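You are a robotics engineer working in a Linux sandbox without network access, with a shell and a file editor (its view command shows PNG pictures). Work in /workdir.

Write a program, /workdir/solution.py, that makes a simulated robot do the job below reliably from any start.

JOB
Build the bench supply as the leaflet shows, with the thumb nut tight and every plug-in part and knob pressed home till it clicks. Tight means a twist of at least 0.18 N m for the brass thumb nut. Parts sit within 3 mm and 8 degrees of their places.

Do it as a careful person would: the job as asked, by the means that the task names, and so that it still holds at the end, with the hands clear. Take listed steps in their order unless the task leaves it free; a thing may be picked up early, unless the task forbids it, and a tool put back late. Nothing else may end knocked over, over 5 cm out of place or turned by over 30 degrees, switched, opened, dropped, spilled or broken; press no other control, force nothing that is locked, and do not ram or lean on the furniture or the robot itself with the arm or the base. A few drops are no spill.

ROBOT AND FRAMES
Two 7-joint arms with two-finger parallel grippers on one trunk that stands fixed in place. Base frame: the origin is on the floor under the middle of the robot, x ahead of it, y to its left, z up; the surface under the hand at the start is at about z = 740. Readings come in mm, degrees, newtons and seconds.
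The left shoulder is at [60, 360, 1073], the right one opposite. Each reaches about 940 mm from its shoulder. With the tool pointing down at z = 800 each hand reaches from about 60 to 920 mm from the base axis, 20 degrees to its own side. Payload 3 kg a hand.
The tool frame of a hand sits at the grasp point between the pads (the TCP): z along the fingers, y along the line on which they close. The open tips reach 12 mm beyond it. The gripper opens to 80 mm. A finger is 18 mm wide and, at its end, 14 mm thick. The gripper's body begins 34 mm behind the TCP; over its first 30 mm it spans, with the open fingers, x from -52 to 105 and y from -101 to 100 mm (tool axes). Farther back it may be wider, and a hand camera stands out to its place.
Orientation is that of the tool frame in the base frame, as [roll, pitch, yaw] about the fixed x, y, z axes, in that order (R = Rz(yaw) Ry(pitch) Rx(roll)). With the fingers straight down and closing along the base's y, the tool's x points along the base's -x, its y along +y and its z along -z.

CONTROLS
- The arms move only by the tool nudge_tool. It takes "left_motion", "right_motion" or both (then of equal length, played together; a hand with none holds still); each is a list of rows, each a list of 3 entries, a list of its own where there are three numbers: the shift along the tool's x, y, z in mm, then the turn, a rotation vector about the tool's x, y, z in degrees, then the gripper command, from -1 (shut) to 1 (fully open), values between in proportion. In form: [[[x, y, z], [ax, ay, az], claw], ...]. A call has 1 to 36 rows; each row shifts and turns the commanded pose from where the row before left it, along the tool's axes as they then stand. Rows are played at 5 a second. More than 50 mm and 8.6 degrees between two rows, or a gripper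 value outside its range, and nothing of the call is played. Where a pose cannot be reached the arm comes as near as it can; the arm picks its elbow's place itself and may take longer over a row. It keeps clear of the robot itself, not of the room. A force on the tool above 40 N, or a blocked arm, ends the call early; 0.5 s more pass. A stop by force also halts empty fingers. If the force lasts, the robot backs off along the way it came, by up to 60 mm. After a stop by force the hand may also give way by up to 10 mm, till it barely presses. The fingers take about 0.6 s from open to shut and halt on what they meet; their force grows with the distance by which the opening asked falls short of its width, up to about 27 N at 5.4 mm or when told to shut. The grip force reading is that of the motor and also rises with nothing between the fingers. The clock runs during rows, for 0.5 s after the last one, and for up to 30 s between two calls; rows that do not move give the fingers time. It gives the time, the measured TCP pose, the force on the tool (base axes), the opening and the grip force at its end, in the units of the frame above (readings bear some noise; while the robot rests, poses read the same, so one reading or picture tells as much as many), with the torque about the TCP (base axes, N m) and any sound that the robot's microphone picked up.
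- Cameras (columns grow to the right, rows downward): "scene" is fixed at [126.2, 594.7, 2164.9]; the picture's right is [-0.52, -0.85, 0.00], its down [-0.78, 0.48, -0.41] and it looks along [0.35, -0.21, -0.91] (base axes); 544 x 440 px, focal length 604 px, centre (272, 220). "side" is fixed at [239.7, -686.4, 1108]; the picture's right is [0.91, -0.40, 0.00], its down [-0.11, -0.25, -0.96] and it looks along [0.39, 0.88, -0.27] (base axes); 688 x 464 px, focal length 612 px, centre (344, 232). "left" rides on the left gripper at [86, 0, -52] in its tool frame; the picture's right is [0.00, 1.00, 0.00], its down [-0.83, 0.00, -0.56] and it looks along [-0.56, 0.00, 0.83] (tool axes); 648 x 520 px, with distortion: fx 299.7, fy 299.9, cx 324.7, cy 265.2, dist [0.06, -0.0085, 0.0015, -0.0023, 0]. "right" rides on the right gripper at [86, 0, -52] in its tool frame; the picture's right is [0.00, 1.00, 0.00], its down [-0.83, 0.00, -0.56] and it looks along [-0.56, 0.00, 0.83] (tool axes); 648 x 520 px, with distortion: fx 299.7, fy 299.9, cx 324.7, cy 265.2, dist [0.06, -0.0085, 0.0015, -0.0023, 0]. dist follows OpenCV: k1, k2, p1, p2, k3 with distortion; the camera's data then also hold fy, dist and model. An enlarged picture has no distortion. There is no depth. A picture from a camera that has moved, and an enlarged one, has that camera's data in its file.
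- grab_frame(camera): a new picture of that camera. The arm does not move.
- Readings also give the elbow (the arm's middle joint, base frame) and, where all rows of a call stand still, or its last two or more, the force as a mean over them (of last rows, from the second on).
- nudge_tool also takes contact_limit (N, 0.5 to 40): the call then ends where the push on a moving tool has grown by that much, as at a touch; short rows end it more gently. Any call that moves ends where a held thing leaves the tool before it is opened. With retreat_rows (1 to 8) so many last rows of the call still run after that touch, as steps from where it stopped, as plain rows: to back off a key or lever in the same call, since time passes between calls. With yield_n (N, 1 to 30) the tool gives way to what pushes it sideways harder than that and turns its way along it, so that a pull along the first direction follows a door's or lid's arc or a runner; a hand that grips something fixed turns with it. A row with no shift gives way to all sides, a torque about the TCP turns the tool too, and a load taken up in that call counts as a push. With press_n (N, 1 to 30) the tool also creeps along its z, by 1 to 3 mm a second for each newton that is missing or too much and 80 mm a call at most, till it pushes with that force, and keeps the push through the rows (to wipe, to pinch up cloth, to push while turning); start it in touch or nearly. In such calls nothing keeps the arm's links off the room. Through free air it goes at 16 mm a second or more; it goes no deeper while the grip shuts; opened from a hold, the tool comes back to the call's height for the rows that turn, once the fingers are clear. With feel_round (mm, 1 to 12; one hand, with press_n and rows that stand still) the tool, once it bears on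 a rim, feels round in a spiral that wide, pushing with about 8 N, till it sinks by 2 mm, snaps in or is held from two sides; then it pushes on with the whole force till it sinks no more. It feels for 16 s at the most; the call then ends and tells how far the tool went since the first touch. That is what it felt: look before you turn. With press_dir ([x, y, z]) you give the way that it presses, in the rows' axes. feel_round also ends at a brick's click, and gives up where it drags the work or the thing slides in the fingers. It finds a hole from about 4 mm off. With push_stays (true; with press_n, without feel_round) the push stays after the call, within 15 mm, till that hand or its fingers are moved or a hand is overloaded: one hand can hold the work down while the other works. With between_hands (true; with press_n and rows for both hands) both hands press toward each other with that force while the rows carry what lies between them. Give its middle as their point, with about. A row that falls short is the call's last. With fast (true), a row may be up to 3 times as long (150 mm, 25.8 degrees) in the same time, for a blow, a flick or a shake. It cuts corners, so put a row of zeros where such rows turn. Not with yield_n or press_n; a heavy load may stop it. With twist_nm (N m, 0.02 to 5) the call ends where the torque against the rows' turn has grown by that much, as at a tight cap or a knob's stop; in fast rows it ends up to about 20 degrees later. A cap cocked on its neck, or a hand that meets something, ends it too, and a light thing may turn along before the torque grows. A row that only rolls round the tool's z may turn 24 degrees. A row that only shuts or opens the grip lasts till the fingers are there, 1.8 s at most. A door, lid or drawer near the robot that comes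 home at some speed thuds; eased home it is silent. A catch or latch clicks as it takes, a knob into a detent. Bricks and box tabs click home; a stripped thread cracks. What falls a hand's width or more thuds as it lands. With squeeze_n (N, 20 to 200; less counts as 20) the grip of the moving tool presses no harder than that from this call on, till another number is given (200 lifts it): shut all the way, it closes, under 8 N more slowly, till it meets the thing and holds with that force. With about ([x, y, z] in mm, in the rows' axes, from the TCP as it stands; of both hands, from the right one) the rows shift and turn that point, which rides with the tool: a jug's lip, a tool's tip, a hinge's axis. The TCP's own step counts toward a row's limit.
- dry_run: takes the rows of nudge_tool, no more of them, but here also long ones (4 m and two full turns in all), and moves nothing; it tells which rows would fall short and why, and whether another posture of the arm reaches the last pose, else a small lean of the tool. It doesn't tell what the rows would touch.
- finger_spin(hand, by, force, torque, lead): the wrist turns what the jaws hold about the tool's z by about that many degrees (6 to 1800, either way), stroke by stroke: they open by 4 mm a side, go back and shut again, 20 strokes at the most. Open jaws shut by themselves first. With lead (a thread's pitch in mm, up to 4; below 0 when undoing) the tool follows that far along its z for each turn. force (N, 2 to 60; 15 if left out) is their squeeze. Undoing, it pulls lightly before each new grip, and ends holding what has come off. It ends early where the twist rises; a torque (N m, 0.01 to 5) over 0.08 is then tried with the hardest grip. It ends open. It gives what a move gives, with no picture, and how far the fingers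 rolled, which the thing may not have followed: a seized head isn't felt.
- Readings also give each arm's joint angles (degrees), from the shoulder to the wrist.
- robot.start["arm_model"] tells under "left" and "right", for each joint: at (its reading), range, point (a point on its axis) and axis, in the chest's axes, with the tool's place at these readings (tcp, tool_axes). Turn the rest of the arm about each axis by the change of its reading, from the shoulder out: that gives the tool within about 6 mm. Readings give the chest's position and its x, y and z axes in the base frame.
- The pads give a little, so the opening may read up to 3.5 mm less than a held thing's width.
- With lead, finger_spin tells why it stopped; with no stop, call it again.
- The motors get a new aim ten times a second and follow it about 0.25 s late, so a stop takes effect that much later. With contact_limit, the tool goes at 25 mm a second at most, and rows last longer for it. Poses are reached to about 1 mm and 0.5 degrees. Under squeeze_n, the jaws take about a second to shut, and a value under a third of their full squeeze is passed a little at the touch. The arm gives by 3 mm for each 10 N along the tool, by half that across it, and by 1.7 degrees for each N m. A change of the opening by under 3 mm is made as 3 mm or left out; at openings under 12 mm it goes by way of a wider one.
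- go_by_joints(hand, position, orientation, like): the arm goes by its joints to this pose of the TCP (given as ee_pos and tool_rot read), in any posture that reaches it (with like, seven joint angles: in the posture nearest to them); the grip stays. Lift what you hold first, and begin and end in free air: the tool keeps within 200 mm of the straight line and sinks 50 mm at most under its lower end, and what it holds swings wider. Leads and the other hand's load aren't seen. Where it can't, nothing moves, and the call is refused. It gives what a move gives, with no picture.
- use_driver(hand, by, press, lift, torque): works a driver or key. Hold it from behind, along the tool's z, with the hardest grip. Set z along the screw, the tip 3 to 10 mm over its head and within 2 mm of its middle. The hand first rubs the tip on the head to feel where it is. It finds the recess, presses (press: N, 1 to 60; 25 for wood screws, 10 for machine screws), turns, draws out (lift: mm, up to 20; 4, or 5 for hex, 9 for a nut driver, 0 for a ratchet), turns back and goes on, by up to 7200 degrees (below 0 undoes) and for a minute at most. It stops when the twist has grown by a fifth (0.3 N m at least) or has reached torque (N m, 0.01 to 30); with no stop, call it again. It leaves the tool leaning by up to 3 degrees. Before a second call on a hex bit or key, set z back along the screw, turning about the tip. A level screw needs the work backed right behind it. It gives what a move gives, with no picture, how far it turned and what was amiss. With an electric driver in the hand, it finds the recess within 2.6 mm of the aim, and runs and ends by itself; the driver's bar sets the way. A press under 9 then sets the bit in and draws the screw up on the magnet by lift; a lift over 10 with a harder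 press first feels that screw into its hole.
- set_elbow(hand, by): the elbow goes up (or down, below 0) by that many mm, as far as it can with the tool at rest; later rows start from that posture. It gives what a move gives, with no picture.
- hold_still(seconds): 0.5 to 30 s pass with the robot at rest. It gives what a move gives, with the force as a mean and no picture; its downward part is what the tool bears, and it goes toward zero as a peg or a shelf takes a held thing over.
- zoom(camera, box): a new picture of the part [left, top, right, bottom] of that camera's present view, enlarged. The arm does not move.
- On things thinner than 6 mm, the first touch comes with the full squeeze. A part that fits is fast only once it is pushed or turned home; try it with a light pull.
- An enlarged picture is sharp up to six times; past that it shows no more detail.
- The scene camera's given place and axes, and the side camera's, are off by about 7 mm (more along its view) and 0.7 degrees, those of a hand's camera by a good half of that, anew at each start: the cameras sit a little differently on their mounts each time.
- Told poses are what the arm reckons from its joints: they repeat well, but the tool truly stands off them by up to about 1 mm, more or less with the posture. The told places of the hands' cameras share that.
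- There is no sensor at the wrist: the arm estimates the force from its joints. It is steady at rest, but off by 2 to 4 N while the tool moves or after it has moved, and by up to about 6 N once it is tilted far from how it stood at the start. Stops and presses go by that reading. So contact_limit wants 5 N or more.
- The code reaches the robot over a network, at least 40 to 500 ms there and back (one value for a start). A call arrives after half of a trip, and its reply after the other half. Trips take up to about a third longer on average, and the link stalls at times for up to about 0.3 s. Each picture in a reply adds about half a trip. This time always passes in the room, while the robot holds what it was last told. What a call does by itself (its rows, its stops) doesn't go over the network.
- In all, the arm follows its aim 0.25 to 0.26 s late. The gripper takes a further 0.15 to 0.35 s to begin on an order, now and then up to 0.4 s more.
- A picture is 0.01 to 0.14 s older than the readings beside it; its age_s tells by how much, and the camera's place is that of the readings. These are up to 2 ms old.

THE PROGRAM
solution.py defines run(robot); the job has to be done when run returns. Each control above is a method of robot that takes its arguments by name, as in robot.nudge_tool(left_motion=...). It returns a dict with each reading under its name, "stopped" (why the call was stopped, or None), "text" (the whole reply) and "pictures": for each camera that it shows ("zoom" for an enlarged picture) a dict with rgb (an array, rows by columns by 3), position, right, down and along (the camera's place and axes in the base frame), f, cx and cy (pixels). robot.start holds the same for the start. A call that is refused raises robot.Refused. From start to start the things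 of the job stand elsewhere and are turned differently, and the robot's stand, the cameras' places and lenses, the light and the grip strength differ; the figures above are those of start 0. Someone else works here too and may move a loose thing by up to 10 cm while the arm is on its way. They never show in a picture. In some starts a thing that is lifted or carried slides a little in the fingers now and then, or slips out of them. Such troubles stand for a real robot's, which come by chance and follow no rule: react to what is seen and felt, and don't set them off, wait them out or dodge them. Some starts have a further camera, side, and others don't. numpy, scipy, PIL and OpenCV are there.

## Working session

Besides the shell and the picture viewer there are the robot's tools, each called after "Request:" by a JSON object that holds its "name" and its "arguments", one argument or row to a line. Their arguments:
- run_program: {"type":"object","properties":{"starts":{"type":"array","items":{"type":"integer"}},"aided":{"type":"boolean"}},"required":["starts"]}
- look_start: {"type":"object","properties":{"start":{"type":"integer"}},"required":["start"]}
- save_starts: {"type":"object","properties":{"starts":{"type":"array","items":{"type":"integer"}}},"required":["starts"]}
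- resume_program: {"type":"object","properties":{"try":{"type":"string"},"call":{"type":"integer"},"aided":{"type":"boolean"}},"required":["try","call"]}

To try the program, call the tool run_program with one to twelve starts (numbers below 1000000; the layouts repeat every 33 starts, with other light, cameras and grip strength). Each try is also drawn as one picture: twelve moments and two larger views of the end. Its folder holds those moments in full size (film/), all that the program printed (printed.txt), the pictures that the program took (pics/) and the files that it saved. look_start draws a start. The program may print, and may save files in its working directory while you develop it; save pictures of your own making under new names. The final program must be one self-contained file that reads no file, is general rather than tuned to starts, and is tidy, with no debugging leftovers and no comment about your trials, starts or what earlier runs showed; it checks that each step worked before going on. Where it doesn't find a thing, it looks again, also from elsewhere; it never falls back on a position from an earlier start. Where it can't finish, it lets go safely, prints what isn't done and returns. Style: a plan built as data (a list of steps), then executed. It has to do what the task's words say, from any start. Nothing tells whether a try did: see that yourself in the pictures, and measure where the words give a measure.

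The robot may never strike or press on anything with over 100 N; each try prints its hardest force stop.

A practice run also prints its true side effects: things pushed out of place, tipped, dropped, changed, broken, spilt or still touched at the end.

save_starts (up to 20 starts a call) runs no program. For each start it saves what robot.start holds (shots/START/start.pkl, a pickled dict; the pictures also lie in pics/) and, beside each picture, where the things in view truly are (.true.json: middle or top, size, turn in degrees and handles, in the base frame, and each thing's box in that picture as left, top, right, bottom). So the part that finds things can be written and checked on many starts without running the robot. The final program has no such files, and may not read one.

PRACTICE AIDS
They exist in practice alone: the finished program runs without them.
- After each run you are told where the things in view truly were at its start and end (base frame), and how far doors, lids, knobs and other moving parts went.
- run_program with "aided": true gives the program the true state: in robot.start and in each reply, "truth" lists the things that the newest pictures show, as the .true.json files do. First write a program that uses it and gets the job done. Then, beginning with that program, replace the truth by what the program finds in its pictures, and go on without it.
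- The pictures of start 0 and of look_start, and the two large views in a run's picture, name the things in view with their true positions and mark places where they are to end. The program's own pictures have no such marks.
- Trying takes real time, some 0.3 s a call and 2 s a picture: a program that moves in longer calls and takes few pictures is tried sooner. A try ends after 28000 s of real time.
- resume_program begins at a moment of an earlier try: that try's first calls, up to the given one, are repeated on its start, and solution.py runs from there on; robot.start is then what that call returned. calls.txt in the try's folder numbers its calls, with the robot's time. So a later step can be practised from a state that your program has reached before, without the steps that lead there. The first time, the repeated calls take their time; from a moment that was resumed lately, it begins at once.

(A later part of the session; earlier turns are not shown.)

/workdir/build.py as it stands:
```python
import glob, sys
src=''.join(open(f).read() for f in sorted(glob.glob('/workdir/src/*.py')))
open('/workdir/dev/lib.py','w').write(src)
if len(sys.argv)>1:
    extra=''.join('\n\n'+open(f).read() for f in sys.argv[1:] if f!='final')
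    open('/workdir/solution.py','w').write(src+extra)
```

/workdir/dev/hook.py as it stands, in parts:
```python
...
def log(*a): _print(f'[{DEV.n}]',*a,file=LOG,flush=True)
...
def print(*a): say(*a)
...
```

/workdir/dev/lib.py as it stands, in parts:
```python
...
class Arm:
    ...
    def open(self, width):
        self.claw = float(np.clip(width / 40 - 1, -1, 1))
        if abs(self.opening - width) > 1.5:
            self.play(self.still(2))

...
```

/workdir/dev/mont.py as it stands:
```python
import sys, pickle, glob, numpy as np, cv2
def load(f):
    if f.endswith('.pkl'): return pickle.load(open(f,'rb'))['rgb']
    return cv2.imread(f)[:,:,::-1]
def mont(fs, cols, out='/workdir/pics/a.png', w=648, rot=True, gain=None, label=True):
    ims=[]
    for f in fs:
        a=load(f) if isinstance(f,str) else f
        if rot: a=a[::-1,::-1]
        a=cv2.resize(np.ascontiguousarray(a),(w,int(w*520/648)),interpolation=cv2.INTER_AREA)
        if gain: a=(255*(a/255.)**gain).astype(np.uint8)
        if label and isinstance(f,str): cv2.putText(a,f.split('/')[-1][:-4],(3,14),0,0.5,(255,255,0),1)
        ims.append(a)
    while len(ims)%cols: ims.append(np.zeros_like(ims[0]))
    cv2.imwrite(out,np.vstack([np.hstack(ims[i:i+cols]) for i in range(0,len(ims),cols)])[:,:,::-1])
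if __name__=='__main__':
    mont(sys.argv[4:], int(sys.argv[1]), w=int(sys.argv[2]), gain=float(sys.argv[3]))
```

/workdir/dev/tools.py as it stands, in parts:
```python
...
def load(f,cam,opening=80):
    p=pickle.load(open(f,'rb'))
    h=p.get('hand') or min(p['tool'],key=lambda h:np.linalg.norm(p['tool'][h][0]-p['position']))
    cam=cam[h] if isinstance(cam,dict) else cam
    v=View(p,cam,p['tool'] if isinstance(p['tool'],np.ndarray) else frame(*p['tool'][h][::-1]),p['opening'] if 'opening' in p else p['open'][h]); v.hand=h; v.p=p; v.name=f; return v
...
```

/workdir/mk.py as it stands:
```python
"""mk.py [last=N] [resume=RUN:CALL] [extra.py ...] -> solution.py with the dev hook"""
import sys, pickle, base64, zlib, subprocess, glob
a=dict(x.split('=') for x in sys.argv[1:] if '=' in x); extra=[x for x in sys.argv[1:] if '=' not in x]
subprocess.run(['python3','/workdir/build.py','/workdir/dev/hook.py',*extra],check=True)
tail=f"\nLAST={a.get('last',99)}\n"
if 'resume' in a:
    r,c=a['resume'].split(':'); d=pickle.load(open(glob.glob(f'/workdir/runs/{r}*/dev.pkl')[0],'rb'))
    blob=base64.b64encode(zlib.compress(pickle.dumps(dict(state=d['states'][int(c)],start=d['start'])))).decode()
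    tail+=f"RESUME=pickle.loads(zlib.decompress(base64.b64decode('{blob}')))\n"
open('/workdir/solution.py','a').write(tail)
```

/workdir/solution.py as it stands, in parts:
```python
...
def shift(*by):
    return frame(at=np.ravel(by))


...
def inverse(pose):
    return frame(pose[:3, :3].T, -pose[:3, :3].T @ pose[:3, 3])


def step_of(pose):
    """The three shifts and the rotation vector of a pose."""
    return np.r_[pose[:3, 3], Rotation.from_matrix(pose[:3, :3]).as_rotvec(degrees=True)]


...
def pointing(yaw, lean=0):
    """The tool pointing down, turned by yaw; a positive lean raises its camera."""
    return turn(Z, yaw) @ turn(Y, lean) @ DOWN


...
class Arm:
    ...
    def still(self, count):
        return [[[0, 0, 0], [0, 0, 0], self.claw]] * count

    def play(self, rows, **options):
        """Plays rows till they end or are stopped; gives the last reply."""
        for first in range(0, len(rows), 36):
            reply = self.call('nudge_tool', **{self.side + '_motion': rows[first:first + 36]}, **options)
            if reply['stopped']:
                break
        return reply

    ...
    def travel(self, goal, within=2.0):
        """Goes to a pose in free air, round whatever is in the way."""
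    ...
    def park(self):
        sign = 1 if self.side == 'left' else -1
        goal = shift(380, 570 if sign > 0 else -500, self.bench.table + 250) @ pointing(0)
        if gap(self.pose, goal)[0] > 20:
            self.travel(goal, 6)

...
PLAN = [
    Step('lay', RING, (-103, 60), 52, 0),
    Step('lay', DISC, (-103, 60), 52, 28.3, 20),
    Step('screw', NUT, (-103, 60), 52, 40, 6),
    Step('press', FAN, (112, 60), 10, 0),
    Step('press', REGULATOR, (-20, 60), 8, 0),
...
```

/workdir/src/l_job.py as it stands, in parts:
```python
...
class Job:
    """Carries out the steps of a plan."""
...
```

Request:
{"name": "run_program", "arguments": {
  "starts": [0],
  "aided": true
}}

```text
start 0: the program ran to its end; ended at 266 s after 140 calls; force stops 0; side effects: none; picture: runs/009_start0/film.png
truly, at the start (base frame, mm): supply chassis middle [616.0, 244.0, 786.0], turned -90.0 degrees; ring transformer middle [762.0, 639.0, 766.0], turned -91.0 degrees; clamp disc middle [507.0, 661.0, 753.0], turned -36.0 degrees; brass thumb nut middle [673.0, 688.0, 747.0], turned -153.0 degrees; finned regulator middle [746.0, 296.0, 763.0], turned 84.0 degrees; finned regulator middle [442.0, -42.0, 751.0], turned -120.0 degrees; fan cassette middle [671.0, -48.0, 761.0], turned 102.0 degrees; square rectifier middle [839.0, 561.0, 748.0], turned 34.0 degrees; blue capacitor middle [577.0, 635.0, 763.0], turned 113.0 degrees; blue capacitor middle [435.0, 622.0, 751.0], turned -53.0 degrees; blue capacitor middle [614.0, 587.0, 763.0], turned 114.0 degrees; blue capacitor middle [655.0, 486.0, 763.0], turned -127.0 degrees; orange relay middle [819.0, -51.0, 750.0], turned -4.0 degrees; orange relay middle [793.0, -188.0, 750.0], turned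 136.0 degrees; red blade fuse middle [487.0, 514.0, 755.0], turned -180.0 degrees; blue blade fuse middle [472.0, 187.0, 745.0], turned -68.0 degrees
truly, at the end (base frame, mm): supply chassis middle [616.0, 244.0, 786.0], turned -90.0 degrees; ring transformer middle [676.0, 347.0, 782.0], turned 60.0 degrees; clamp disc middle [507.0, 661.0, 753.0], turned -36.0 degrees; brass thumb nut middle [673.0, 688.0, 747.0], turned -153.0 degrees; finned regulator middle [746.0, 296.0, 763.0], turned 84.0 degrees; finned regulator middle [442.0, -42.0, 751.0], turned -120.0 degrees; fan cassette middle [671.0, -48.0, 761.0], turned 150.0 degrees; square rectifier middle [839.0, 561.0, 748.0], turned 34.0 degrees; blue capacitor middle [577.0, 635.0, 763.0], turned 113.0 degrees; blue capacitor middle [435.0, 622.0, 751.0], turned -53.0 degrees; blue capacitor middle [614.0, 587.0, 763.0], turned 114.0 degrees; blue capacitor middle [655.0, 486.0, 763.0], turned -127.0 degrees; orange relay middle [819.0, -51.0, 750.0], turned -4.0 degrees; orange relay middle [793.0, -188.0, 750.0], turned 136.0 degrees; red blade fuse middle [487.0, 514.0, 755.0], turned -180.0 degrees; blue blade fuse middle [472.0, 187.0, 745.0], turned -68.0 degrees
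[86] clamp disc: no clear way for the left hand
[90] clamp disc: no clear way for the left hand
[94] clamp disc: no clear way for the left hand
[98] clamp disc: no clear way for the left hand
[102] clamp disc: no clear way for the left hand
[106] clamp disc: no clear way for the left hand
[110] clamp disc: no clear way for the left hand
[114] clamp disc: no clear way for the left hand
[118] clamp disc: no clear way for the left hand
[122] clamp disc: no clear way for the left hand
[126] clamp disc: no clear way for the left hand
[130] clamp disc: no clear way for the left hand
[134] clamp disc: no clear way for the left hand
[138] clamp disc: no clear way for the left hand
[140] Traceback (most recent call last):
  File "solution.py", line 2040, in run
    try: _run(Proxy(robot,start))
         ~~~~^^^^^^^^^^^^^^^^^^^^
  File "solution.py", line 1911, in run
    job.carry_out(step)
    ~~~~~~~~~~~~~^^^^^^
  File "solution.py", line 2017, in carry_out
    try: return _co(self,step)
                ~~~^^^^^^^^^^^
  File "solution.py", line 1784, in carry_out
    raise Missing('too many tries')
<run_path>.Missing: too many tries

[140] real 212s, 46 pictures
```

```bash
cd /workdir/runs/009_start0; wc -l ../../solution.py; ls | head -50; head -130 log.txt | cut -c1-330; head -c 600 calls.txt
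```

```text
2045 ../../solution.py
calls.txt
dev.pkl
film
film.png
log.txt
o0058_find0.jpg
o0058_find1.jpg
o0058_find2.jpg
o0058_find3.jpg
o0058_find4.jpg
o0058_find5.jpg
o0058_find6.jpg
o0058_find7.jpg
o0058_find8.jpg
o0058_find9.jpg
o0060_part_ringtransformer0.jpg
o0063_part_ringtransformer0.jpg
o0065_part_ringtransformer0.jpg
o0074_held_ringtransformer0.jpg
o0076_held_ringtransformer0.jpg
o0085_part_clampdisc0.jpg
o0090_part_clampdisc0.jpg
o0094_part_clampdisc0.jpg
o0098_part_clampdisc0.jpg
o0102_part_clampdisc0.jpg
o0106_part_clampdisc0.jpg
o0110_part_clampdisc0.jpg
o0114_part_clampdisc0.jpg
o0118_part_clampdisc0.jpg
o0122_part_clampdisc0.jpg
o0126_part_clampdisc0.jpg
o0130_part_clampdisc0.jpg
o0134_part_clampdisc0.jpg
o0138_part_clampdisc0.jpg
pics
printed.txt
solution.py
[1]    nudge_tool right n21  t5 p[ 379.3 -500.1  990.3] r[ 179.9    0.1 -179.9] F[-0.6  0.4  0. ] o79.9 g0.0  right joints allow a turn about the tool's z of: [190.0, -230.0]
[2]    nudge_tool left n6  t7 p[ 509.8  479.4 1011.1] r[-179.9  -15.  -180. ] F[ 0.8  1.7 -0.5] o79.9 g0.1  left joints allow a turn about the tool's z of: [190.0, -130.0]
[4]    nudge_tool left n11  t10 p[ 509.   269.3 1010.9] r[-180.   -14.9 -180. ] F[0.3 1.6 0.9] o79.9 g0.0  left joints allow a turn about the tool's z of: [210.0, -110.0]
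[6]    nudge_tool left n11  t13 p[ 509.1   59.  1011.6] r[ 179.7  -15.  -179.8] F[1.4 1.4 0. ] o79.9 g0.1  left joints allow a turn about the tool's z of: [240.0, -90.0]
[8]    nudge_tool left n2  t15 p[ 509.1   59.3 1011.7] r[ 179.7  -15.  -179.8] F[1.4 1.2 0.1] o60.1 g0.1  left joints allow a turn about the tool's z of: [240.0, -90.0]
[10]    nudge_tool left n2  t17 p[ 509.1   59.3 1011.7] r[ 179.7  -15.  -179.8] F[ 1.1  1.2 -0.2] o13.7 g0.0  left joints allow a turn about the tool's z of: [240.0, -90.0]
[11] sight_fingers 0.53 [ 81.6   6.5 -47.5] 0.2s
[11] find_board [616.6 242.9 769.5] yaw -90.0 0.83 2.1s
[12]    nudge_tool left n10  t22 p[536.  235.6 961.5] r[-179.8   -0.3  179.9] F[-0.7  2.8  0. ] o13.7 g0.0  left joints allow a turn about the tool's z of: [220.0, -100.0]
[14]    nudge_tool left n16  t26 p[609.4 161.9 961.6] r[-179.9   -0.1 -100.1] F[0.6 2.4 0.9] o13.7 g0.1  left joints allow a turn about the tool's z of: [340.0, -20.0]
[16]    nudge_tool left n36  t35 p[684.4 225.2 961.3] r[179.7   0.4  29.6] F[1.2 1.5 1. ] o13.7 g0.1  left joints allow a turn about the tool's z of: [100.0, -260.0]
[17]    nudge_tool left n8  t37 p[697.6 236.1 961.6] r[179.7  -0.3  -9.9] F[0.7 1.8 1.1] o13.7 g0.0  left joints allow a turn about the tool's z of: [60.0, -300.0]
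[19]    nudge_tool left n24  t43 p[595.8 321.1 962. ] r[-179.7   -0.3   99.9] F[0.2 0.1 0.2] o13.7 g0.1  left joints allow a turn about the tool's z of: [140.0, -190.0]
[20] calibrate [615.8 244.3 768.2] yaw -89.9 0.86 1.4s
[20] find_mat [640.9 244.7 752.2] yaw 0.1 0.77 0.6s
[21]    nudge_tool left n15  t49 p[379.1 569.6 990.8] r[179.8   0.  179.9] F[ 1.1  1.9 -1. ] o13.7 g0.1  left joints allow a turn about the tool's z of: [220.0, -200.0]
[22]    nudge_tool right n18  t53 p[ 511.6 -100.5 1012.2] r[-179.9  -14.9  179.8] F[-0.4 -1.7 -1.2] o79.9 g0.0  right joints allow a turn about the tool's z of: [90.0, -230.0]
[23]    nudge_tool right n2  t54 p[ 509.8 -100.  1013.6] r[-179.9  -14.9  179.8] F[ 0.1 -0.9 -0.5] o79.9 g0.2  right joints allow a turn about the tool's z of: [90.0, -230.0]
[25]    nudge_tool right n2  t56 p[ 510.  -100.1 1013.7] r[-180.   -15.2  179.9] F[-1.2 -1.3 -0.7] o60.1 g0.0  right joints allow a turn about the tool's z of: [90.0, -230.0]
[27]    nudge_tool right n2  t58 p[ 510.  -100.1 1013.7] r[-180.   -15.2  179.9] F[-1.1 -1.5 -0.8] o14.0 g0.1  right joints allow a turn about the tool's z of: [90.0, -230.0]
[28] sight_fingers 0.62 [ 87.3   3.  -53.5] 0.2s
[29]    nudge_tool right n15  t62 p[541.4 227.7 954.7] r[ 180.    -0.2 -169.9] F[0.  1.  0.9] o14.0 g0.1  right joints allow a turn about the tool's z of: [80.0, -270.0]
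[31]    nudge_tool right n10  t65 p[570.4 185.1 954.8] r[-179.9   -0.1 -130.1] F[-3.   1.3 -0.3] o14.0 g0.0  right joints allow a turn about the tool's z of: [130.0, -220.0]
[33]    nudge_tool right n10  t68 p[618.8 169.5 954.8] r[179.8  -0.2 -89.8] F[-1.6 -1.1  0.3] o14.0 g0.1  right joints allow a turn about the tool's z of: [170.0, -180.0]
[35]    nudge_tool right n8  t70 p[649.6 177.1 954.6] r[179.7  -0.2 -65.3] F[-1.5  0.  -0.4] o14.0 g0.0  right joints allow a turn about the tool's z of: [190.0, -140.0]
[36] calibrate [615.9 244.1 767.8] yaw -89.8 0.85 1.4s
[37]    nudge_tool right n25  t78 p[ 513.1 -188.6 1010.3] r[-180.   -14.7 -179.7] F[-1.7 -0.3 -1.5] o14.0 g0.0  right joints allow a turn about the tool's z of: [100.0, -220.0]
[38]    nudge_tool right n2  t79 p[ 510.7 -187.1 1011.2] r[-180.   -14.8  179.8] F[-1.3 -0.4 -0.5] o14.0 g0.0  right joints allow a turn about the tool's z of: [100.0, -220.0]
[40]    nudge_tool right n11  t82 p[ 510.5   43.  1010.9] r[-179.9  -15.2  180. ] F[ 0.1  0.3 -1.8] o14.0 g0.0  right joints allow a turn about the tool's z of: [80.0, -280.0]
[42]    nudge_tool right n9  t85 p[ 681.3   -8.6 1011.4] r[-180.   -15.2 -179.8] F[-2.4 -0.9 -0.1] o14.0 g0.1  right joints allow a turn about the tool's z of: [90.0, -250.0]
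[44]    nudge_tool right n9  t88 p[ 680.4 -187.6 1010.5] r[-179.9  -14.8  179.8] F[-2.5 -1.3 -0.8] o14.0 g0.1  right joints allow a turn about the tool's z of: [110.0, -250.0]
[46]    nudge_tool right n18  t92 p[ 380.6 -500.6  988.8] r[ 179.8    0.1 -179.8] F[ 1.  -1.6 -1.4] o14.0 g0.1  right joints allow a turn about the tool's z of: [190.0, -230.0]
[47]    nudge_tool left n15  t96 p[ 509.2  238.4 1019.7] r[ 180.   -14.6 -179.5] F[ 0.9  1.7 -0.4] o13.7 g0.0  left joints allow a turn about the tool's z of: [220.0, -110.0]
[49]    nudge_tool left n11  t99 p[ 508.6  459.2 1018.9] r[179.9 -14.9 180. ] F[ 1.   2.  -0.3] o13.7 g0.0  left joints allow a turn about the tool's z of: [190.0, -130.0]
[51]    nudge_tool left n9  t102 p[ 508.1  638.8 1019.7] r[-180.   -15.3  179.8] F[ 3.   0.2 -0.4] o13.7 g0.1  left joints allow a turn about the tool's z of: [180.0, -140.0]
[53]    nudge_tool left n11  t105 p[ 708.1  638.2 1018.3] r[-179.9  -15.1  179.8] F[1.2 0.5 0.2] o13.7 g0.1  left joints allow a turn about the tool's z of: [200.0, -140.0]
[55]    nudge_tool left n8  t108 p[ 708.2  488.5 1018.9] r[ 179.9  -15.1 -179.8] F[1.4 3.2 0. ] o13.7 g0.1  left joints allow a turn about the tool's z of: [220.0, -130.0]
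[57]    nudge_tool left n11  t111 p[ 708.1  268.9 1020.1] r[180.  -14.9 180. ] F[2.2 1.2 1. ] o13.7 g0.1  left joints allow a turn about the tool's z of: [240.0, -110.0]
[58] find_mat [640.5 244.  752.2] yaw 0.1 0.71 2.2s
[58] find_leaflet [882.3 233.3 875.8] yaw -2.1 0.60 0.7s
[58] find 18/20 18s: ring tran 1.09 [762. 640. 766.] t2; clamp dis 1.02 [507. 661. 752.] t17; red knob 1.02 [ 591. -100.  762.] t2; thumb nut 0.98 [673. 688. 746.] t2; relay 0.97 [ 792. -189.  751.] t88; white kno 0.94 [ 538. -100.  762.] t2; fan 0.92 [670. -49. 761.] t89; red fuse 0.89 [487. 514. 755.] t115; regulator 0.84 [441
[58] == pick ring transformer real 96s
[58] plan pick left top w56 lean13 c1.1 at [760.4 638.9 775.8] g[ 0.  -1.9  9.9] 2.1s
[59]    nudge_tool left n17  t139 p[768.9 640.2 860.4] r[180.   -9.5 -92.3] F[1.2 1.5 0.5] o13.7 g0.1  left joints allow a turn about the tool's z of: [290.0, -60.0]
[60] part ring transformer 0.77/0.97 at [761.6 639.7 766.6] moved [ 0.7 50.6] err[-0.4  0.7  0.6] tilt 0.2/0
[60]   settled [761.6 639.7 766.6] err[-0.4  0.7  0.6] tilt 0.2/0
[60] plan pick left top w56 lean15 c1.2 at [762.3 641.4 776.5] g[ 0.  -1.9  9.9] 1.2s
[61]    nudge_tool left n2  t142 p[768.8 640.1 860.3] r[180.   -9.5 -92.3] F[1.1 1.5 0.5] o71.6 g0.2  left joints allow a turn about the tool's z of: [290.0, -60.0]
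[62]    nudge_tool left n33  t150 p[766.7 652.7 820.5] r[179.6  14.6  66.8] F[1.6 2.8 0.6] o71.6 g0.0  left joints allow a turn about the tool's z of: [80.0, -260.0]
[63] part ring transformer 0.35/0.46 at [761.4 639.1 768.7] moved [ 2.2 76.7] err[15.4 36.1  2.7] tilt 7.6/0
[63]   settled [761.4 639.1 768.7] err[15.4 36.1  2.7] tilt 7.6/0
[63] plan pick left top w56 lean7 c1.1 at [761.9 639.5 778.7] g[-0.   1.9  9.9] 1.1s
[64]    nudge_tool left n9  t154 p[766.9 642.8 823.2] r[-179.7    7.5   34.8] F[ 1.   2.3 -1.1] o71.6 g0.0  left joints allow a turn about the tool's z of: [50.0, -290.0]
[65] part ring transformer 0.50/0.42 at [750.4 609.1 770. ] moved [ 32.  172.7] err[4.4 6.1 4. ] tilt 167.2/0
[65]   settled [750.4 609.1 770. ] err[4.4 6.1 4. ] tilt 12.8/0
[65] plan pick left top w56 lean14 c1.1 at [749.9 611.2 779.9] g[-0.   1.9  9.9] 1.1s
[66]    nudge_tool left n10  t158 p[750.2 621.7 824. ] r[168.8   8.3  32.9] F[1.2 1.9 1.1] o71.6 g0.1  left joints allow a turn about the tool's z of: [60.0, -300.0]
[68]    nudge_tool left n2  t160 p[750.2 621.3 823.7] r[168.8   8.3  33.2] F[1.2 1.5 0.8] o61.6 g0.1  left joints allow a turn about the tool's z of: [60.0, -300.0]
[69]    nudge_tool left n2  t161 p[750.  617.5 803.2] r[168.8   8.3  33.3] F[0.6 2.1 0.3] o61.6 g0.0  left joints allow a turn about the tool's z of: [60.0, -300.0]
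[70]    nudge_tool left n2  t162 p[750.5 616.8 803.2] r[168.8   8.3  33.3] F[0.4 2.1 0.7] o61.6 g0.2  left joints allow a turn about the tool's z of: [60.0, -300.0]
[71]    nudge_tool left n6 {'contact_limit': 8} t164 p[749.7 610.4 779.9] r[168.7   8.3  33.3] F[1.7 0.8 1.5] o61.9 g0.6  left joints allow a turn about the tool's z of: [60.0, -300.0]
[72]    nudge_tool left n3  t166 p[750.2 611.1 780.4] r[168.9   8.6  33.3] F[0.6 1.1 3.5] o57.2 g26.6  left joints allow a turn about the tool's z of: [60.0, -300.0]
[73]    nudge_tool left n2  t167 p[749.9 611.1 824.5] r[168.7   8.6  33.3] F[-0.3  2.4 -4.3] o56.5 g25.3  left joints allow a turn about the tool's z of: [60.0, -300.0]
[74] held ring transformer 0.56/0.47 moved [-4.2  0.3  3.   0.7 -5.7 -0.4] err[ 2.8  0.6 -3.3] tilt 10.6/3 0.1s
[74] == fit ring transformer real 134s
[75]    nudge_tool left n27  t174 p[668.9 346.8 857.7] r[ 179.3    9.5 -176.2] F[ 0.3  1.5 -1.4] o56.5 g24.5  left joints allow a turn about the tool's z of: [250.0, -150.0]
[76] held ring transformer 0.42/0.62 moved [-1.6  0.   1.5  0.5 -0.6 -0. ] err[ 1.2  0.7 -1.9] tilt 0.7/8 0.1s
[77]    nudge_tool left n2  t175 p[668.5 346.6 850.1] r[ 179.     9.  -176.2] F[ 0.6  1.3 -0.9] o56.5 g25.4  left joints allow a turn about the tool's z of: [250.0, -150.0]
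[78]    nudge_tool left n2  t176 p[668.5 346.7 851.1] r[ 179.     8.9 -175.7] F[-0.4  0.7 -1.1] o56.5 g25.0  left joints allow a turn about the tool's z of: [260.0, -150.0]
[79]    nudge_tool left n2  t177 p[668.8 345.6 849.7] r[ 179.     8.9 -176.2] F[ 0.3  0.9 -1.5] o56.5 g24.9  left joints allow a turn about the tool's z of: [250.0, -150.0]
[80]    nudge_tool left n2  t178 p[668.8 346.7 851. ] r[ 179.     8.8 -175.7] F[-0.7  1.7 -2.2] o56.5 g25.1  left joints allow a turn about the tool's z of: [260.0, -150.0]
[81]    nudge_tool left n12 {'contact_limit': 7} t181 p[668.4 346.9 805.3] r[ 178.6    9.  -176.3] F[ 1.   1.5 -2.4] o56.2 g23.3 stopped in row 11 (left hand): the force on the tool changed by as much as was asked; the commanded pose now lies on the row's line, as far along as the tool got left joints allow a turn about the tool
[82]    nudge_tool left n2  t183 p[667.9 345.8 805.7] r[ 178.6    9.  -176.3] F[0.7 1.  0.4] o61.9 g0.0  left joints allow a turn about the tool's z of: [260.0, -150.0]
[83]    nudge_tool left n2  t184 p[661.4 344.6 850.5] r[ 178.6    9.1 -176.3] F[-0.3  1.7 -0.8] o61.9 g0.1  left joints allow a turn about the tool's z of: [260.0, -150.0]
[83] == pick clamp disc real 148s
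[83] plan pick left top w22 lean17 c1.5 at [507.2 664.2 761.2] g[-0.   0.  10.1] 0.5s
[84]    nudge_tool left n27  t190 p[509.7 668.1 846.2] r[179.7  -9.3 -31.2] F[-0.4 -0.1  1.3] o61.9 g0.0  left joints allow a turn about the tool's z of: [360.0, -50.0]
[85] part clamp disc 0.69/0.92 at [506.4 661.2 752.9] moved [1.5 0.9] err[-0.6  0.2 -0.1] tilt 17.9/18
[85]   settled [506.4 661.2 752.9] err[-0.6  0.2 -0.1] tilt 17.9/18
[85] plan pick left top w22 lean18 c1.5 at [506.4 664.3 762.5] g[-0.   0.  10.1] 0.4s
[86]    nudge_tool left n2  t192 p[509.7 668.  846.2] r[179.7  -9.2 -31.3] F[-0.3 -0.1  1.3] o38.2 g0.1  left joints allow a turn about the tool's z of: [360.0, -50.0]
[86] clamp disc: no clear way for the left hand
[86] == recover clamp disc real 154s
[87]    nudge_tool left n2  t194 p[509.8 668.  846.2] r[179.7  -9.2 -31.3] F[-0.2 -0.3  1.5] o38.2 g0.1  left joints allow a turn about the tool's z of: [360.0, -50.0]
[88]    nudge_tool right n2  t195 p[ 380.8 -500.3  989.1] r[ 179.8    0.  -179.7] F[0.3 0.1 0.3] o14.0 g0.0  right joints allow a turn about the tool's z of: [190.0, -230.0]
[88] == pick clamp disc real 155s
[88] plan pick left top w22 lean18 c1.5 at [506.4 664.3 762.5] g[-0.   0.  10.1] 0.5s
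[89]    nudge_tool left n5  t197 p[509.  668.4 847.5] r[-179.8   -9.3  -30.3] F[ 0.2 -0.2  2.6] o38.2 g0.1  left joints allow a turn about the tool's z of: [360.0, -50.0]
[90] part clamp disc 0.68/0.93 at [506.6 661.1 752.8] moved [0.3 0.4] err[-0.4  0.1 -0.2] tilt 17.9/18
[90]   settled [506.6 661.1 752.8] err[-0.4  0.1 -0.2] tilt 17.9/18
[90] plan pick left top w22 lean18 c1.5 at [506.7 664.2 762.4] g[-0.   0.  10.1] 0.1s
[90] clamp disc: no clear way for the left hand
[90] == recover clamp disc real 158s
[91]    nudge_tool left n2  t199 p[509.  668.4 847.5] r[-179.8   -9.3  -30.3] F[ 0.2 -0.1  2.6] o38.2 g0.0  left joints allow a turn about the tool's z of: [360.0, -50.0]
[92]    nudge_tool right n2  t200 p[ 380.8 -500.3  989.1] r[ 179.8    0.  -179.7] F[0.5 0.  0.2] o14.0 g0.0  right joints allow a turn about the tool's z of: [190.0, -230.0]
[92] == pick clamp disc real 160s
[92] plan pick left top w22 lean18 c1.5 at [506.7 664.2 762.4] g[-0.   0.  10.1] 0.5s
[93]    nudge_tool left n5  t203 p[509.  667.8 848. ] r[-179.8   -9.3  -30.3] F[-0.1  0.7  2. ] o38.2 g0.1  left joints allow a turn about the tool's z of: [360.0, -50.0]
[94] part clamp disc 0.67/0.95 at [506.5 661.2 752.9] moved [0.2 1.2] err[-0.5  0.2 -0.1] tilt 17.9/18
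[94]   settled [506.5 661.2 752.9] err[-0.5  0.2 -0.1] tilt 17.9/18
[94] plan pick left top w22 lean18 c1.5 at [506.5 664.3 762.5] g[-0.   0.  10.1] 0.2s
[94] clamp disc: no clear way for the left hand
[94] == recover clamp disc real 163s
[95]    nudge_tool left n2  t205 p[509.  667.8 848. ] r[-179.8   -9.3  -30.3] F[-0.2  1.   1.8] o38.2 g0.0  left joints allow a turn about the tool's z of: [360.0, -50.0]
[96]    nudge_tool right n2  t206 p[ 380.8 -500.3  989.1] r[ 179.8    0.  -179.7] F[0.3 0.2 0.4] o14.0 g0.0  right joints allow a turn about the tool's z of: [190.0, -230.0]
[96] == pick clamp disc real 164s
[96] plan pick left top w22 lean18 c1.5 at [506.5 664.3 762.5] g[-0.   0.  10.1] 0.4s
[97]    nudge_tool left n5  t208 p[509.  667.8 848. ] r[179.7  -9.2 -30.3] F[-0.3  0.5  1.8] o38.2 g0.0  left joints allow a turn about the tool's z of: [360.0, -50.0]
[98] part clamp disc 0.69/0.91 at [506.5 661.2 753.1] moved [0.2 0.4] err[-0.5  0.2  0.1] tilt 17.8/18
[98]   settled [506.5 661.2 753.1] err[-0.5  0.2  0.1] tilt 17.8/18
[98] plan pick left top w22 lean18 c1.5 at [506.5 664.3 762.6] g[-0.   0.  10.1] 0.3s
[98] clamp disc: no clear way for the left hand
[98] == recover clamp disc real 167s
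[99]    nudge_tool left n2  t210 p[509.  667.8 848. ] r[179.7  -9.2 -30.3] F[-0.3  0.5  1.6] o38.2 g0.1  left joints allow a turn about the tool's z of: [360.0, -50.0]
[100]    nudge_tool right n2  t211 p[ 380.8 -500.3  989.1] r[ 179.8    0.  -179.7] F[ 0.6 -0.1  0.3] o14.0 g0.1  right joints allow a turn about the tool's z of: [190.0, -230.0]
[100] == pick clamp disc real 169s
[100] plan pick left top w22 lean18 c1.5 at [506.5 664.3 762.6] g[-0.   0.  10.1] 0.6s
[101]    nudge_tool left n5  t214 p[509.  667.9 848. ] r[179.7  -9.2 -30.3] F[-0.2  0.4  1.8] o38.2 g0.0  left joints allow a turn about the tool's z of: [360.0, -50.0]
[102] part clamp disc 0.69/0.93 at [506.4 661.3 753. ] moved [0.2 0.8] err[-0.6  0.3 -0. ] tilt 17.8/18
[102]   settled [506.4 661.3 753. ] err[-0.6  0.3 -0. ] tilt 17.8/18
[102] plan pick left top w22 lean18 c1.5 at [506.4 664.4 762.6] g[-0.   0.  10.1] 0.2s
[102] clamp disc: no clear way for the left hand
[102] == recover clamp disc real 172s
[103]    nudge_tool left n2  t216 p[509.  667.8 848. ] r[179.7  -9.2 -30.3] F[-0.3  0.7  1.8] o38.2 g0.1  left joints allow a turn about the tool's z of: [360.0, -50.0]
[104]    nudge_tool right n2  t217 p[ 380.8 -500.3  989.1] r[ 179.8    0.  -179.7] F[0.2 0.2 0.2] o14.0 g0.0  right joints allow a turn about the tool's z of: [190.0, -230.0]
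[104] == pick clamp disc real 173s
[104] plan pick left top w22 lean18 c1.5 at [506.4 664.4 762.6] g[-0.   0.  10.1] 0.7s
[105]    nudge_tool left n5  t219 p[509.  667.8 849. ] r[-179.8   -9.3  -30.3] F[0.2 0.2 1.8] o38.2 g0.0  left joints allow a turn about the tool's z of: [360.0, -50.0]
[106] part clamp disc 0.67/0.89 at [506.6 661.2 753. ] moved [0.2 0.9] err[-0.4  0.2  0. ] tilt 17.8/18
[106]   settled [506.6 661.2 753. ] err[-0.4  0.2  0. ] tilt 17.8/18
1 4.9 s nudge_tool
2 6.8 s nudge_tool
3 6.9 s zoom
4 9.9 s nudge_tool
5 10.1 s zoom
6 13.1 s nudge_tool
7 13.2 s zoom
8 14.8 s nudge_tool
9 15.0 s zoom
10 16.9 s nudge_tool
11 17.1 s zoom
12 22.2 s nudge_tool
13 22.3 s zoom
14 26.3 s nudge_tool
15 26.5 s zoom
16 34.7 s nudge_tool
17 37.0 s nudge_tool
18 37.2 s zoom
19 42.8 s nudge_tool
20 43.0 s zoom
21 48.9 s nudge_tool
22 53.2 s nudge_tool
23 54.3 s nudge_tool
24 54.5 s zoom
25 56.0 s nudge_tool
26 56.1 s zoom
27 57.9 s nudge_tool
28 58.0 s zoom
29 62.0 s nudge_tool
30 62.2 s zoom
31 65.0 s nudge_tool
32 65.1 s zoom
33 67.9 s nudge_tool
34 6
```

```bash
cd /workdir
cat > dev/x_prec.py <<'E'
def run(robot):
    job=Job(robot,PLAN); L=job.left; job.right.park()
    L.travel(shift(640,300,880)@pointing(20)); R=np.random.default_rng(0); out=[]
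    def go(step,still,**k):
        a=L.pose; L.play([[list(step[:3]),list(step[3:]),1.0]]+L.still(still),**k); d=step_of(inverse(a)@L.pose); out.append((np.array(step,float),d,still))
        print(np.round(step,2).tolist(),still,'->',np.round(d,2).tolist(),k or '')
    go([0]*6,1); go([0]*6,5)
    for ax in (0,2):
        for s in (0.2,0.2,0.2,0.2,0.2,-0.2,-0.2,-0.2,-0.2,-0.2,0.5,-0.5,0.5,0.5,1,-1,2,-2,5,-5):
            go(np.eye(6)[ax]*s,1)
    for s in (0.5,-0.5,1,-1,5,-5):
        go(np.eye(6)[0]*s,6)
    for s in (0.5,-0.5,1,-1,5,-5):
        go(np.eye(6)[0]*s,0)
    for s in (0.5,-0.5,1,-1,5,-5):
        go(np.eye(6)[0]*s,1,contact_limit=8)
    for i in range(10): go([0,0,2.,0,0,0],1)
E
python3 build.py dev/x_prec.py
```

```text
(no output)
```

Request:
{"name": "run_program", "arguments": {
  "starts": [0],
  "aided": true
}}

```text
start 0: the program ran to its end; ended at 88 s after 72 calls; force stops 0; side effects: none; picture: runs/010_start0/film.png
truly, at the start (base frame, mm): supply chassis middle [616.0, 244.0, 786.0], turned -90.0 degrees; ring transformer middle [762.0, 639.0, 766.0], turned -91.0 degrees; clamp disc middle [507.0, 661.0, 753.0], turned -36.0 degrees; brass thumb nut middle [673.0, 688.0, 747.0], turned -153.0 degrees; finned regulator middle [746.0, 296.0, 763.0], turned 84.0 degrees; finned regulator middle [442.0, -42.0, 751.0], turned -120.0 degrees; fan cassette middle [671.0, -48.0, 761.0], turned 102.0 degrees; square rectifier middle [839.0, 561.0, 748.0], turned 34.0 degrees; blue capacitor middle [577.0, 635.0, 763.0], turned 113.0 degrees; blue capacitor middle [435.0, 622.0, 751.0], turned -53.0 degrees; blue capacitor middle [614.0, 587.0, 763.0], turned 114.0 degrees; blue capacitor middle [655.0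, 486.0, 763.0], turned -127.0 degrees; orange relay middle [819.0, -51.0, 750.0], turned -4.0 degrees; orange relay middle [793.0, -188.0, 750.0], turned 136.0 degrees; red blade fuse middle [487.0, 514.0, 755.0], turned -180.0 degrees; blue blade fuse middle [472.0, 187.0, 745.0], turned -68.0 degrees
truly, at the end (base frame, mm): supply chassis middle [616.0, 244.0, 786.0], turned -90.0 degrees; ring transformer middle [762.0, 639.0, 766.0], turned -91.0 degrees; clamp disc middle [507.0, 661.0, 753.0], turned -36.0 degrees; brass thumb nut middle [673.0, 688.0, 747.0], turned -153.0 degrees; finned regulator middle [746.0, 296.0, 763.0], turned 84.0 degrees; finned regulator middle [442.0, -42.0, 751.0], turned -120.0 degrees; fan cassette middle [671.0, -48.0, 761.0], turned 102.0 degrees; square rectifier middle [839.0, 561.0, 748.0], turned 34.0 degrees; blue capacitor middle [577.0, 635.0, 763.0], turned 113.0 degrees; blue capacitor middle [435.0, 622.0, 751.0], turned -53.0 degrees; blue capacitor middle [614.0, 587.0, 763.0], turned 114.0 degrees; blue capacitor middle [655.0, 486.0, 763.0], turned -127.0 degrees; orange relay middle [819.0, -51.0, 750.0], turned -4.0 degrees; orange relay middle [793.0, -188.0, 750.0], turned 136.0 degrees; red blade fuse middle [487.0, 514.0, 755.0], turned -180.0 degrees; blue blade fuse middle [472.0, 187.0, 745.0], turned -68.0 degrees
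 [-0.21, -0.29, -1.2, 0.0, 0.0, 0.0] 
[0.0, 0.0, 2.0, 0.0, 0.0, 0.0] 1 -> [0.28, 0.1, 2.3, 0.0, 0.0, 0.0] 
[-0.0, -0.0, -2.0, -0.0, -0.0, -0.0] 1 -> [-0.09, -0.03, -2.1, 0.0, 0.0, 0.0] 
[0.0, 0.0, 5.0, 0.0, 0.0, 0.0] 1 -> [0.13, -0.07, 4.5, 0.0, 0.0, 0.0] 
[-0.0, -0.0, -5.0, -0.0, -0.0, -0.0] 1 -> [0.06, 0.14, -4.3, 0.0, 0.0, 0.0] 
[0.5, 0.0, 0.0, 0.0, 0.0, 0.0] 6 -> [-0.09, -0.03, -0.0, 0.0, 0.0, 0.0] 
[-0.5, -0.0, -0.0, -0.0, -0.0, -0.0] 6 -> [0.0, 0.0, 0.0, 0.0, 0.0, 0.0] 
[1.0, 0.0, 0.0, 0.0, 0.0, 0.0] 6 -> [1.2, 0.22, 0.0, 0.0, 0.0, 0.0] 
[-1.0, -0.0, -0.0, -0.0, -0.0, -0.0] 6 -> [-1.48, -0.33, -0.0, 0.0, 0.0, 0.0] 
[5.0, 0.0, 0.0, 0.0, 0.0, 0.0] 6 -> [5.04, -0.4, -0.2, 0.0, 0.0, 0.0] 
[-5.0, -0.0, -0.0, -0.0, -0.0, -0.0] 6 -> [-4.46, -0.03, -0.1, 0.0, 0.0, 0.0] 
[0.5, 0.0, 0.0, 0.0, 0.0, 0.0] 0 -> [0.0, 0.0, 0.0, 0.0, 0.0, 0.0] 
[-0.5, -0.0, -0.0, -0.0, -0.0, -0.0] 0 -> [0.0, 0.0, 0.0, 0.0, 0.0, 0.0] 
[1.0, 0.0, 0.0, 0.0, 0.0, 0.0] 0 -> [0.37, 0.45, 0.0, 0.1, -0.0, 0.0] 
[-1.0, -0.0, -0.0, -0.0, -0.0, -0.0] 0 -> [0.15, 0.16, 0.1, -0.1, 0.0, -0.0] 
[5.0, 0.0, 0.0, 0.0, 0.0, 0.0] 0 -> [4.25, -0.26, -0.1, 0.1, -0.0, 0.0] 
[-5.0, -0.0, -0.0, -0.0, -0.0, -0.0] 0 -> [-4.57, 0.57, 0.4, -0.1, 0.1, 0.0] 
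[0.5, 0.0, 0.0, 0.0, 0.0, 0.0] 1 -> [-0.06, -0.13, -0.3, 0.0, -0.1, -0.0] {'contact_limit': 8}
[-0.5, -0.0, -0.0, -0.0, -0.0, -0.0] 1 -> [0.03, -0.09, 0.1, 0.0, 0.0, 0.0] {'contact_limit': 8}
[1.0, 0.0, 0.0, 0.0, 0.0, 0.0] 1 -> [0.87, -0.64, -0.1, 0.0, 0.0, 0.0] {'contact_limit': 8}
[-1.0, -0.0, -0.0, -0.0, -0.0, -0.0] 1 -> [-1.09, 0.67, 0.1, 0.0, 0.0, 0.0] {'contact_limit': 8}
[5.0, 0.0, 0.0, 0.0, 0.0, 0.0] 1 -> [4.52, 0.16, -0.6, 0.0, 0.0, 0.0] {'contact_limit': 8}
[-5.0, -0.0, -0.0, -0.0, -0.0, -0.0] 1 -> [-4.86, -0.39, 1.1, -0.0, 0.1, 0.0] {'contact_limit': 8}
[0.0, 0.0, 2.0, 0.0, 0.0, 0.0] 1 -> [-0.22, 0.02, 0.9, 0.0, -0.1, -0.0] 
[0.0, 0.0, 2.0, 0.0, 0.0, 0.0] 1 -> [0.03, -0.1, 2.5, 0.0, 0.0, 0.0] 
[0.0, 0.0, 2.0, 0.0, 0.0, 0.0] 1 -> [0.03, -0.1, 2.5, 0.0, 0.0, 0.0] 
[0.0, 0.0, 2.0, 0.0, 0.0, 0.0] 1 -> [0.09, 0.03, 1.1, 0.0, 0.0, 0.0] 
[0.0, 0.0, 2.0, 0.0, 0.0, 0.0] 1 -> [-0.16, 0.15, 2.3, 0.0, 0.0, 0.0] 
[0.0, 0.0, 2.0, 0.0, 0.0, 0.0] 1 -> [0.03, -0.1, 1.9, 0.0, 0.0, 0.0] 
[0.0, 0.0, 2.0, 0.0, 0.0, 0.0] 1 -> [-0.03, 0.09, 2.1, 0.0, 0.0, 0.0] 
[0.0, 0.0, 2.0, 0.0, 0.0, 0.0] 1 -> [0.07, -0.19, 1.9, 0.0, 0.0, 0.0] 
[0.0, 0.0, 2.0, 0.0, 0.0, 0.0] 1 -> [-0.07, 0.18, 1.8, 0.0, 0.0, 0.0] 
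[0.0, 0.0, 2.0, 0.0, 0.0, 0.0] 1 -> [0.07, -0.19, 2.0, 0.0, 0.0, 0.0]
```

```bash
cd /workdir; head -38 runs/010_start0/printed.txt; sed -n 1,3p runs/009_start0/log.txt | head -1; grep -n "find 18" runs/009_start0/log.txt; python3 - <<'E'
import pickle
r=pickle.load(open('/workdir/shots/0/start.pkl','rb')); print(r['arm_model']['left'])
E
```

```text
[0, 0, 0, 0, 0, 0] 1 -> [0.09, 0.03, 0.1, 0.0, 0.0, 0.0] 
[0, 0, 0, 0, 0, 0] 5 -> [0.0, 0.0, 0.0, 0.0, 0.0, 0.0] 
[0.2, 0.0, 0.0, 0.0, 0.0, 0.0] 1 -> [0.0, 0.0, 0.0, 0.0, 0.0, 0.0] 
[0.2, 0.0, 0.0, 0.0, 0.0, 0.0] 1 -> [0.0, 0.0, 0.0, 0.0, 0.0, 0.0] 
[0.2, 0.0, 0.0, 0.0, 0.0, 0.0] 1 -> [0.0, 0.0, 0.0, 0.0, 0.0, 0.0] 
[0.2, 0.0, 0.0, 0.0, 0.0, 0.0] 1 -> [0.0, 0.0, 0.0, 0.0, 0.0, 0.0] 
[0.2, 0.0, 0.0, 0.0, 0.0, 0.0] 1 -> [0.0, 0.0, 0.0, 0.0, 0.0, 0.0] 
[-0.2, -0.0, -0.0, -0.0, -0.0, -0.0] 1 -> [0.0, 0.0, 0.0, 0.0, 0.0, 0.0] 
[-0.2, -0.0, -0.0, -0.0, -0.0, -0.0] 1 -> [0.0, 0.0, 0.0, 0.0, 0.0, 0.0] 
[-0.2, -0.0, -0.0, -0.0, -0.0, -0.0] 1 -> [0.0, 0.0, 0.0, 0.0, 0.0, 0.0] 
[-0.2, -0.0, -0.0, -0.0, -0.0, -0.0] 1 -> [0.0, 0.0, 0.0, 0.0, 0.0, 0.0] 
[-0.2, -0.0, -0.0, -0.0, -0.0, -0.0] 1 -> [0.0, 0.0, 0.0, 0.0, 0.0, 0.0] 
[0.5, 0.0, 0.0, 0.0, 0.0, 0.0] 1 -> [0.0, 0.0, 0.0, 0.0, 0.0, 0.0] 
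[-0.5, -0.0, -0.0, -0.0, -0.0, -0.0] 1 -> [0.0, 0.0, 0.0, 0.0, 0.0, 0.0] 
[0.5, 0.0, 0.0, 0.0, 0.0, 0.0] 1 -> [0.0, 0.0, 0.0, 0.0, 0.0, 0.0] 
[0.5, 0.0, 0.0, 0.0, 0.0, 0.0] 1 -> [1.03, 0.38, 0.2, 0.0, 0.0, 0.0] 
[1.0, 0.0, 0.0, 0.0, 0.0, 0.0] 1 -> [0.3, -0.53, 0.1, 0.0, 0.0, 0.0] 
[-1.0, -0.0, -0.0, -0.0, -0.0, -0.0] 1 -> [-0.52, 0.56, 0.1, 0.0, 0.0, 0.0] 
[2.0, 0.0, 0.0, 0.0, 0.0, 0.0] 1 -> [1.14, -0.22, -0.2, 0.0, 0.0, 0.0] 
[-2.0, -0.0, -0.0, -0.0, -0.0, -0.0] 1 -> [-1.2, 0.09, 0.3, 0.0, 0.0, 0.0] 
[5.0, 0.0, 0.0, 0.0, 0.0, 0.0] 1 -> [4.74, 0.13, -0.6, 0.0, 0.0, 0.0] 
[-5.0, -0.0, -0.0, -0.0, -0.0, -0.0] 1 -> [-5.13, 0.05, 0.2, -0.0, 0.1, 0.0] 
[0.0, 0.0, 0.2, 0.0, 0.0, 0.0] 1 -> [-0.06, -0.13, -0.2, 0.0, -0.1, -0.0] 
[0.0, 0.0, 0.2, 0.0, 0.0, 0.0] 1 -> [0.0, -0.0, 0.1, 0.0, 0.0, 0.0] 
[0.0, 0.0, 0.2, 0.0, 0.0, 0.0] 1 -> [-0.15, -0.16, 0.8, 0.0, 0.0, 0.0] 
[0.0, 0.0, 0.2, 0.0, 0.0, 0.0] 1 -> [0.0, 0.0, 0.0, 0.0, 0.0, 0.0] 
[0.0, 0.0, 0.2, 0.0, 0.0, 0.0] 1 -> [0.0, 0.0, 0.0, 0.0, 0.0, 0.0] 
[-0.0, -0.0, -0.2, -0.0, -0.0, -0.0] 1 -> [0.0, 0.0, 0.0, 0.0, 0.0, 0.0] 
[-0.0, -0.0, -0.2, -0.0, -0.0, -0.0] 1 -> [0.0, 0.0, 0.0, 0.0, 0.0, 0.0] 
[-0.0, -0.0, -0.2, -0.0, -0.0, -0.0] 1 -> [0.0, 0.0, 0.0, 0.0, 0.0, 0.0] 
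[-0.0, -0.0, -0.2, -0.0, -0.0, -0.0] 1 -> [0.15, 0.16, -1.2, 0.0, 0.0, 0.0] 
[-0.0, -0.0, -0.2, -0.0, -0.0, -0.0] 1 -> [-0.09, -0.03, 0.1, 0.0, 0.0, 0.0] 
[0.0, 0.0, 0.5, 0.0, 0.0, 0.0] 1 -> [-0.09, -0.04, 1.1, 0.0, 0.0, 0.0] 
[-0.0, -0.0, -0.5, -0.0, -0.0, -0.0] 1 -> [0.15, 0.16, -1.0, 0.0, 0.0, 0.0] 
[0.0, 0.0, 0.5, 0.0, 0.0, 0.0] 1 -> [0.0, -0.0, 0.1, 0.0, 0.0, 0.0] 
[0.0, 0.0, 0.5, 0.0, 0.0, 0.0] 1 -> [0.09, 0.03, 1.1, 0.0, 0.0, 0.0] 
[0.0, 0.0, 1.0, 0.0, 0.0, 0.0] 1 -> [0.09, 0.03, 1.0, 0.0, 0.0, 0.0] 
[-0.0, -0.0, -1.0, -0.0, -0.0, -0.0] 1 -> [-0.21, -0.29, -1.2, 0.0, 0.0, 0.0] 
[1]    nudge_tool right n21  t5 p[ 379.3 -500.1  990.3] r[ 179.9    0.1 -179.9] F[-0.6  0.4  0. ] o79.9 g0.0  right joints allow a turn about the tool's z of: [190.0, -230.0]
41:[58] find 18/20 18s: ring tran 1.09 [762. 640. 766.] t2; clamp dis 1.02 [507. 661. 752.] t17; red knob 1.02 [ 591. -100.  762.] t2; thumb nut 0.98 [673. 688. 746.] t2; relay 0.97 [ 792. -189.  751.] t88; white kno 0.94 [ 538. -100.  762.] t2; fan 0.92 [670. -49. 761.] t89; red fuse 0.89 [487. 514. 755.] t115; regulator 0.84 [441. -45. 753.] t93; capacitor 0.82 [655. 486. 763.] t90; relay 0.81 [819. -51. 749.] t90; rectifier 0.78 [839. 562. 748.] t4; capacitor 0.78 [614. 587. 763.] t89; capacitor 0.77 [435. 622. 751.] t92; capacitor 0.76 [577. 635. 764.] t92; terminal 0.73 [ 779. -135.  758.] t90; regulator 0.72 [745. 297. 765.] t90; terminal 0.64 [ 831. -104.  747.] t90
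{'at': [-11.56, -20.79, 2.94, 144.61, 1.26, 56.15, -9.48], 'range': [[-164.0, 164.0], [-99.0, 99.0], [-164.0, 164.0], [6.0, 174.0], [-164.0, 164.0], [-33.0, 179.0], [-209.0, 119.0]], 'point': [[60.0, 360.0, 0.0], [60.0, 360.0, 0.0], [-49.9, 337.5, 295.4], [26.4, 348.8, 324.7], [386.6, 407.3, 179.4], [386.6, 407.3, 179.4], [473.4, 421.8, 72.4]], 'axis': [[0.0, 0.0, -1.0], [-0.2003, 0.9797, 0.0], [0.3478, 0.0711, -0.9349], [-0.153, 0.9881, 0.0182], [-0.8193, -0.1372, 0.5568], [-0.1651, 0.9863, 0.0], [-0.0003, 0.0, 1.0]], 'slides': [False, False, False, False, False, False, False], 'tcp': [473.4, 421.8, -27.6], 'tool_axes': [[-1.0, -0.0004, -0.0003], [-0.0004, 1.0, 0.0], [0.0003, 0.0, -1.0]]}
```

```bash
cd /workdir; rm -f pics/a.png; python3 dev/mont.py 3 648 1 runs/009_start0/o0058_find{4,5,6,8}.jpg runs/009_start0/o0074*.jpg runs/009_start0/o0076*.jpg
```

```text
(no output)
```

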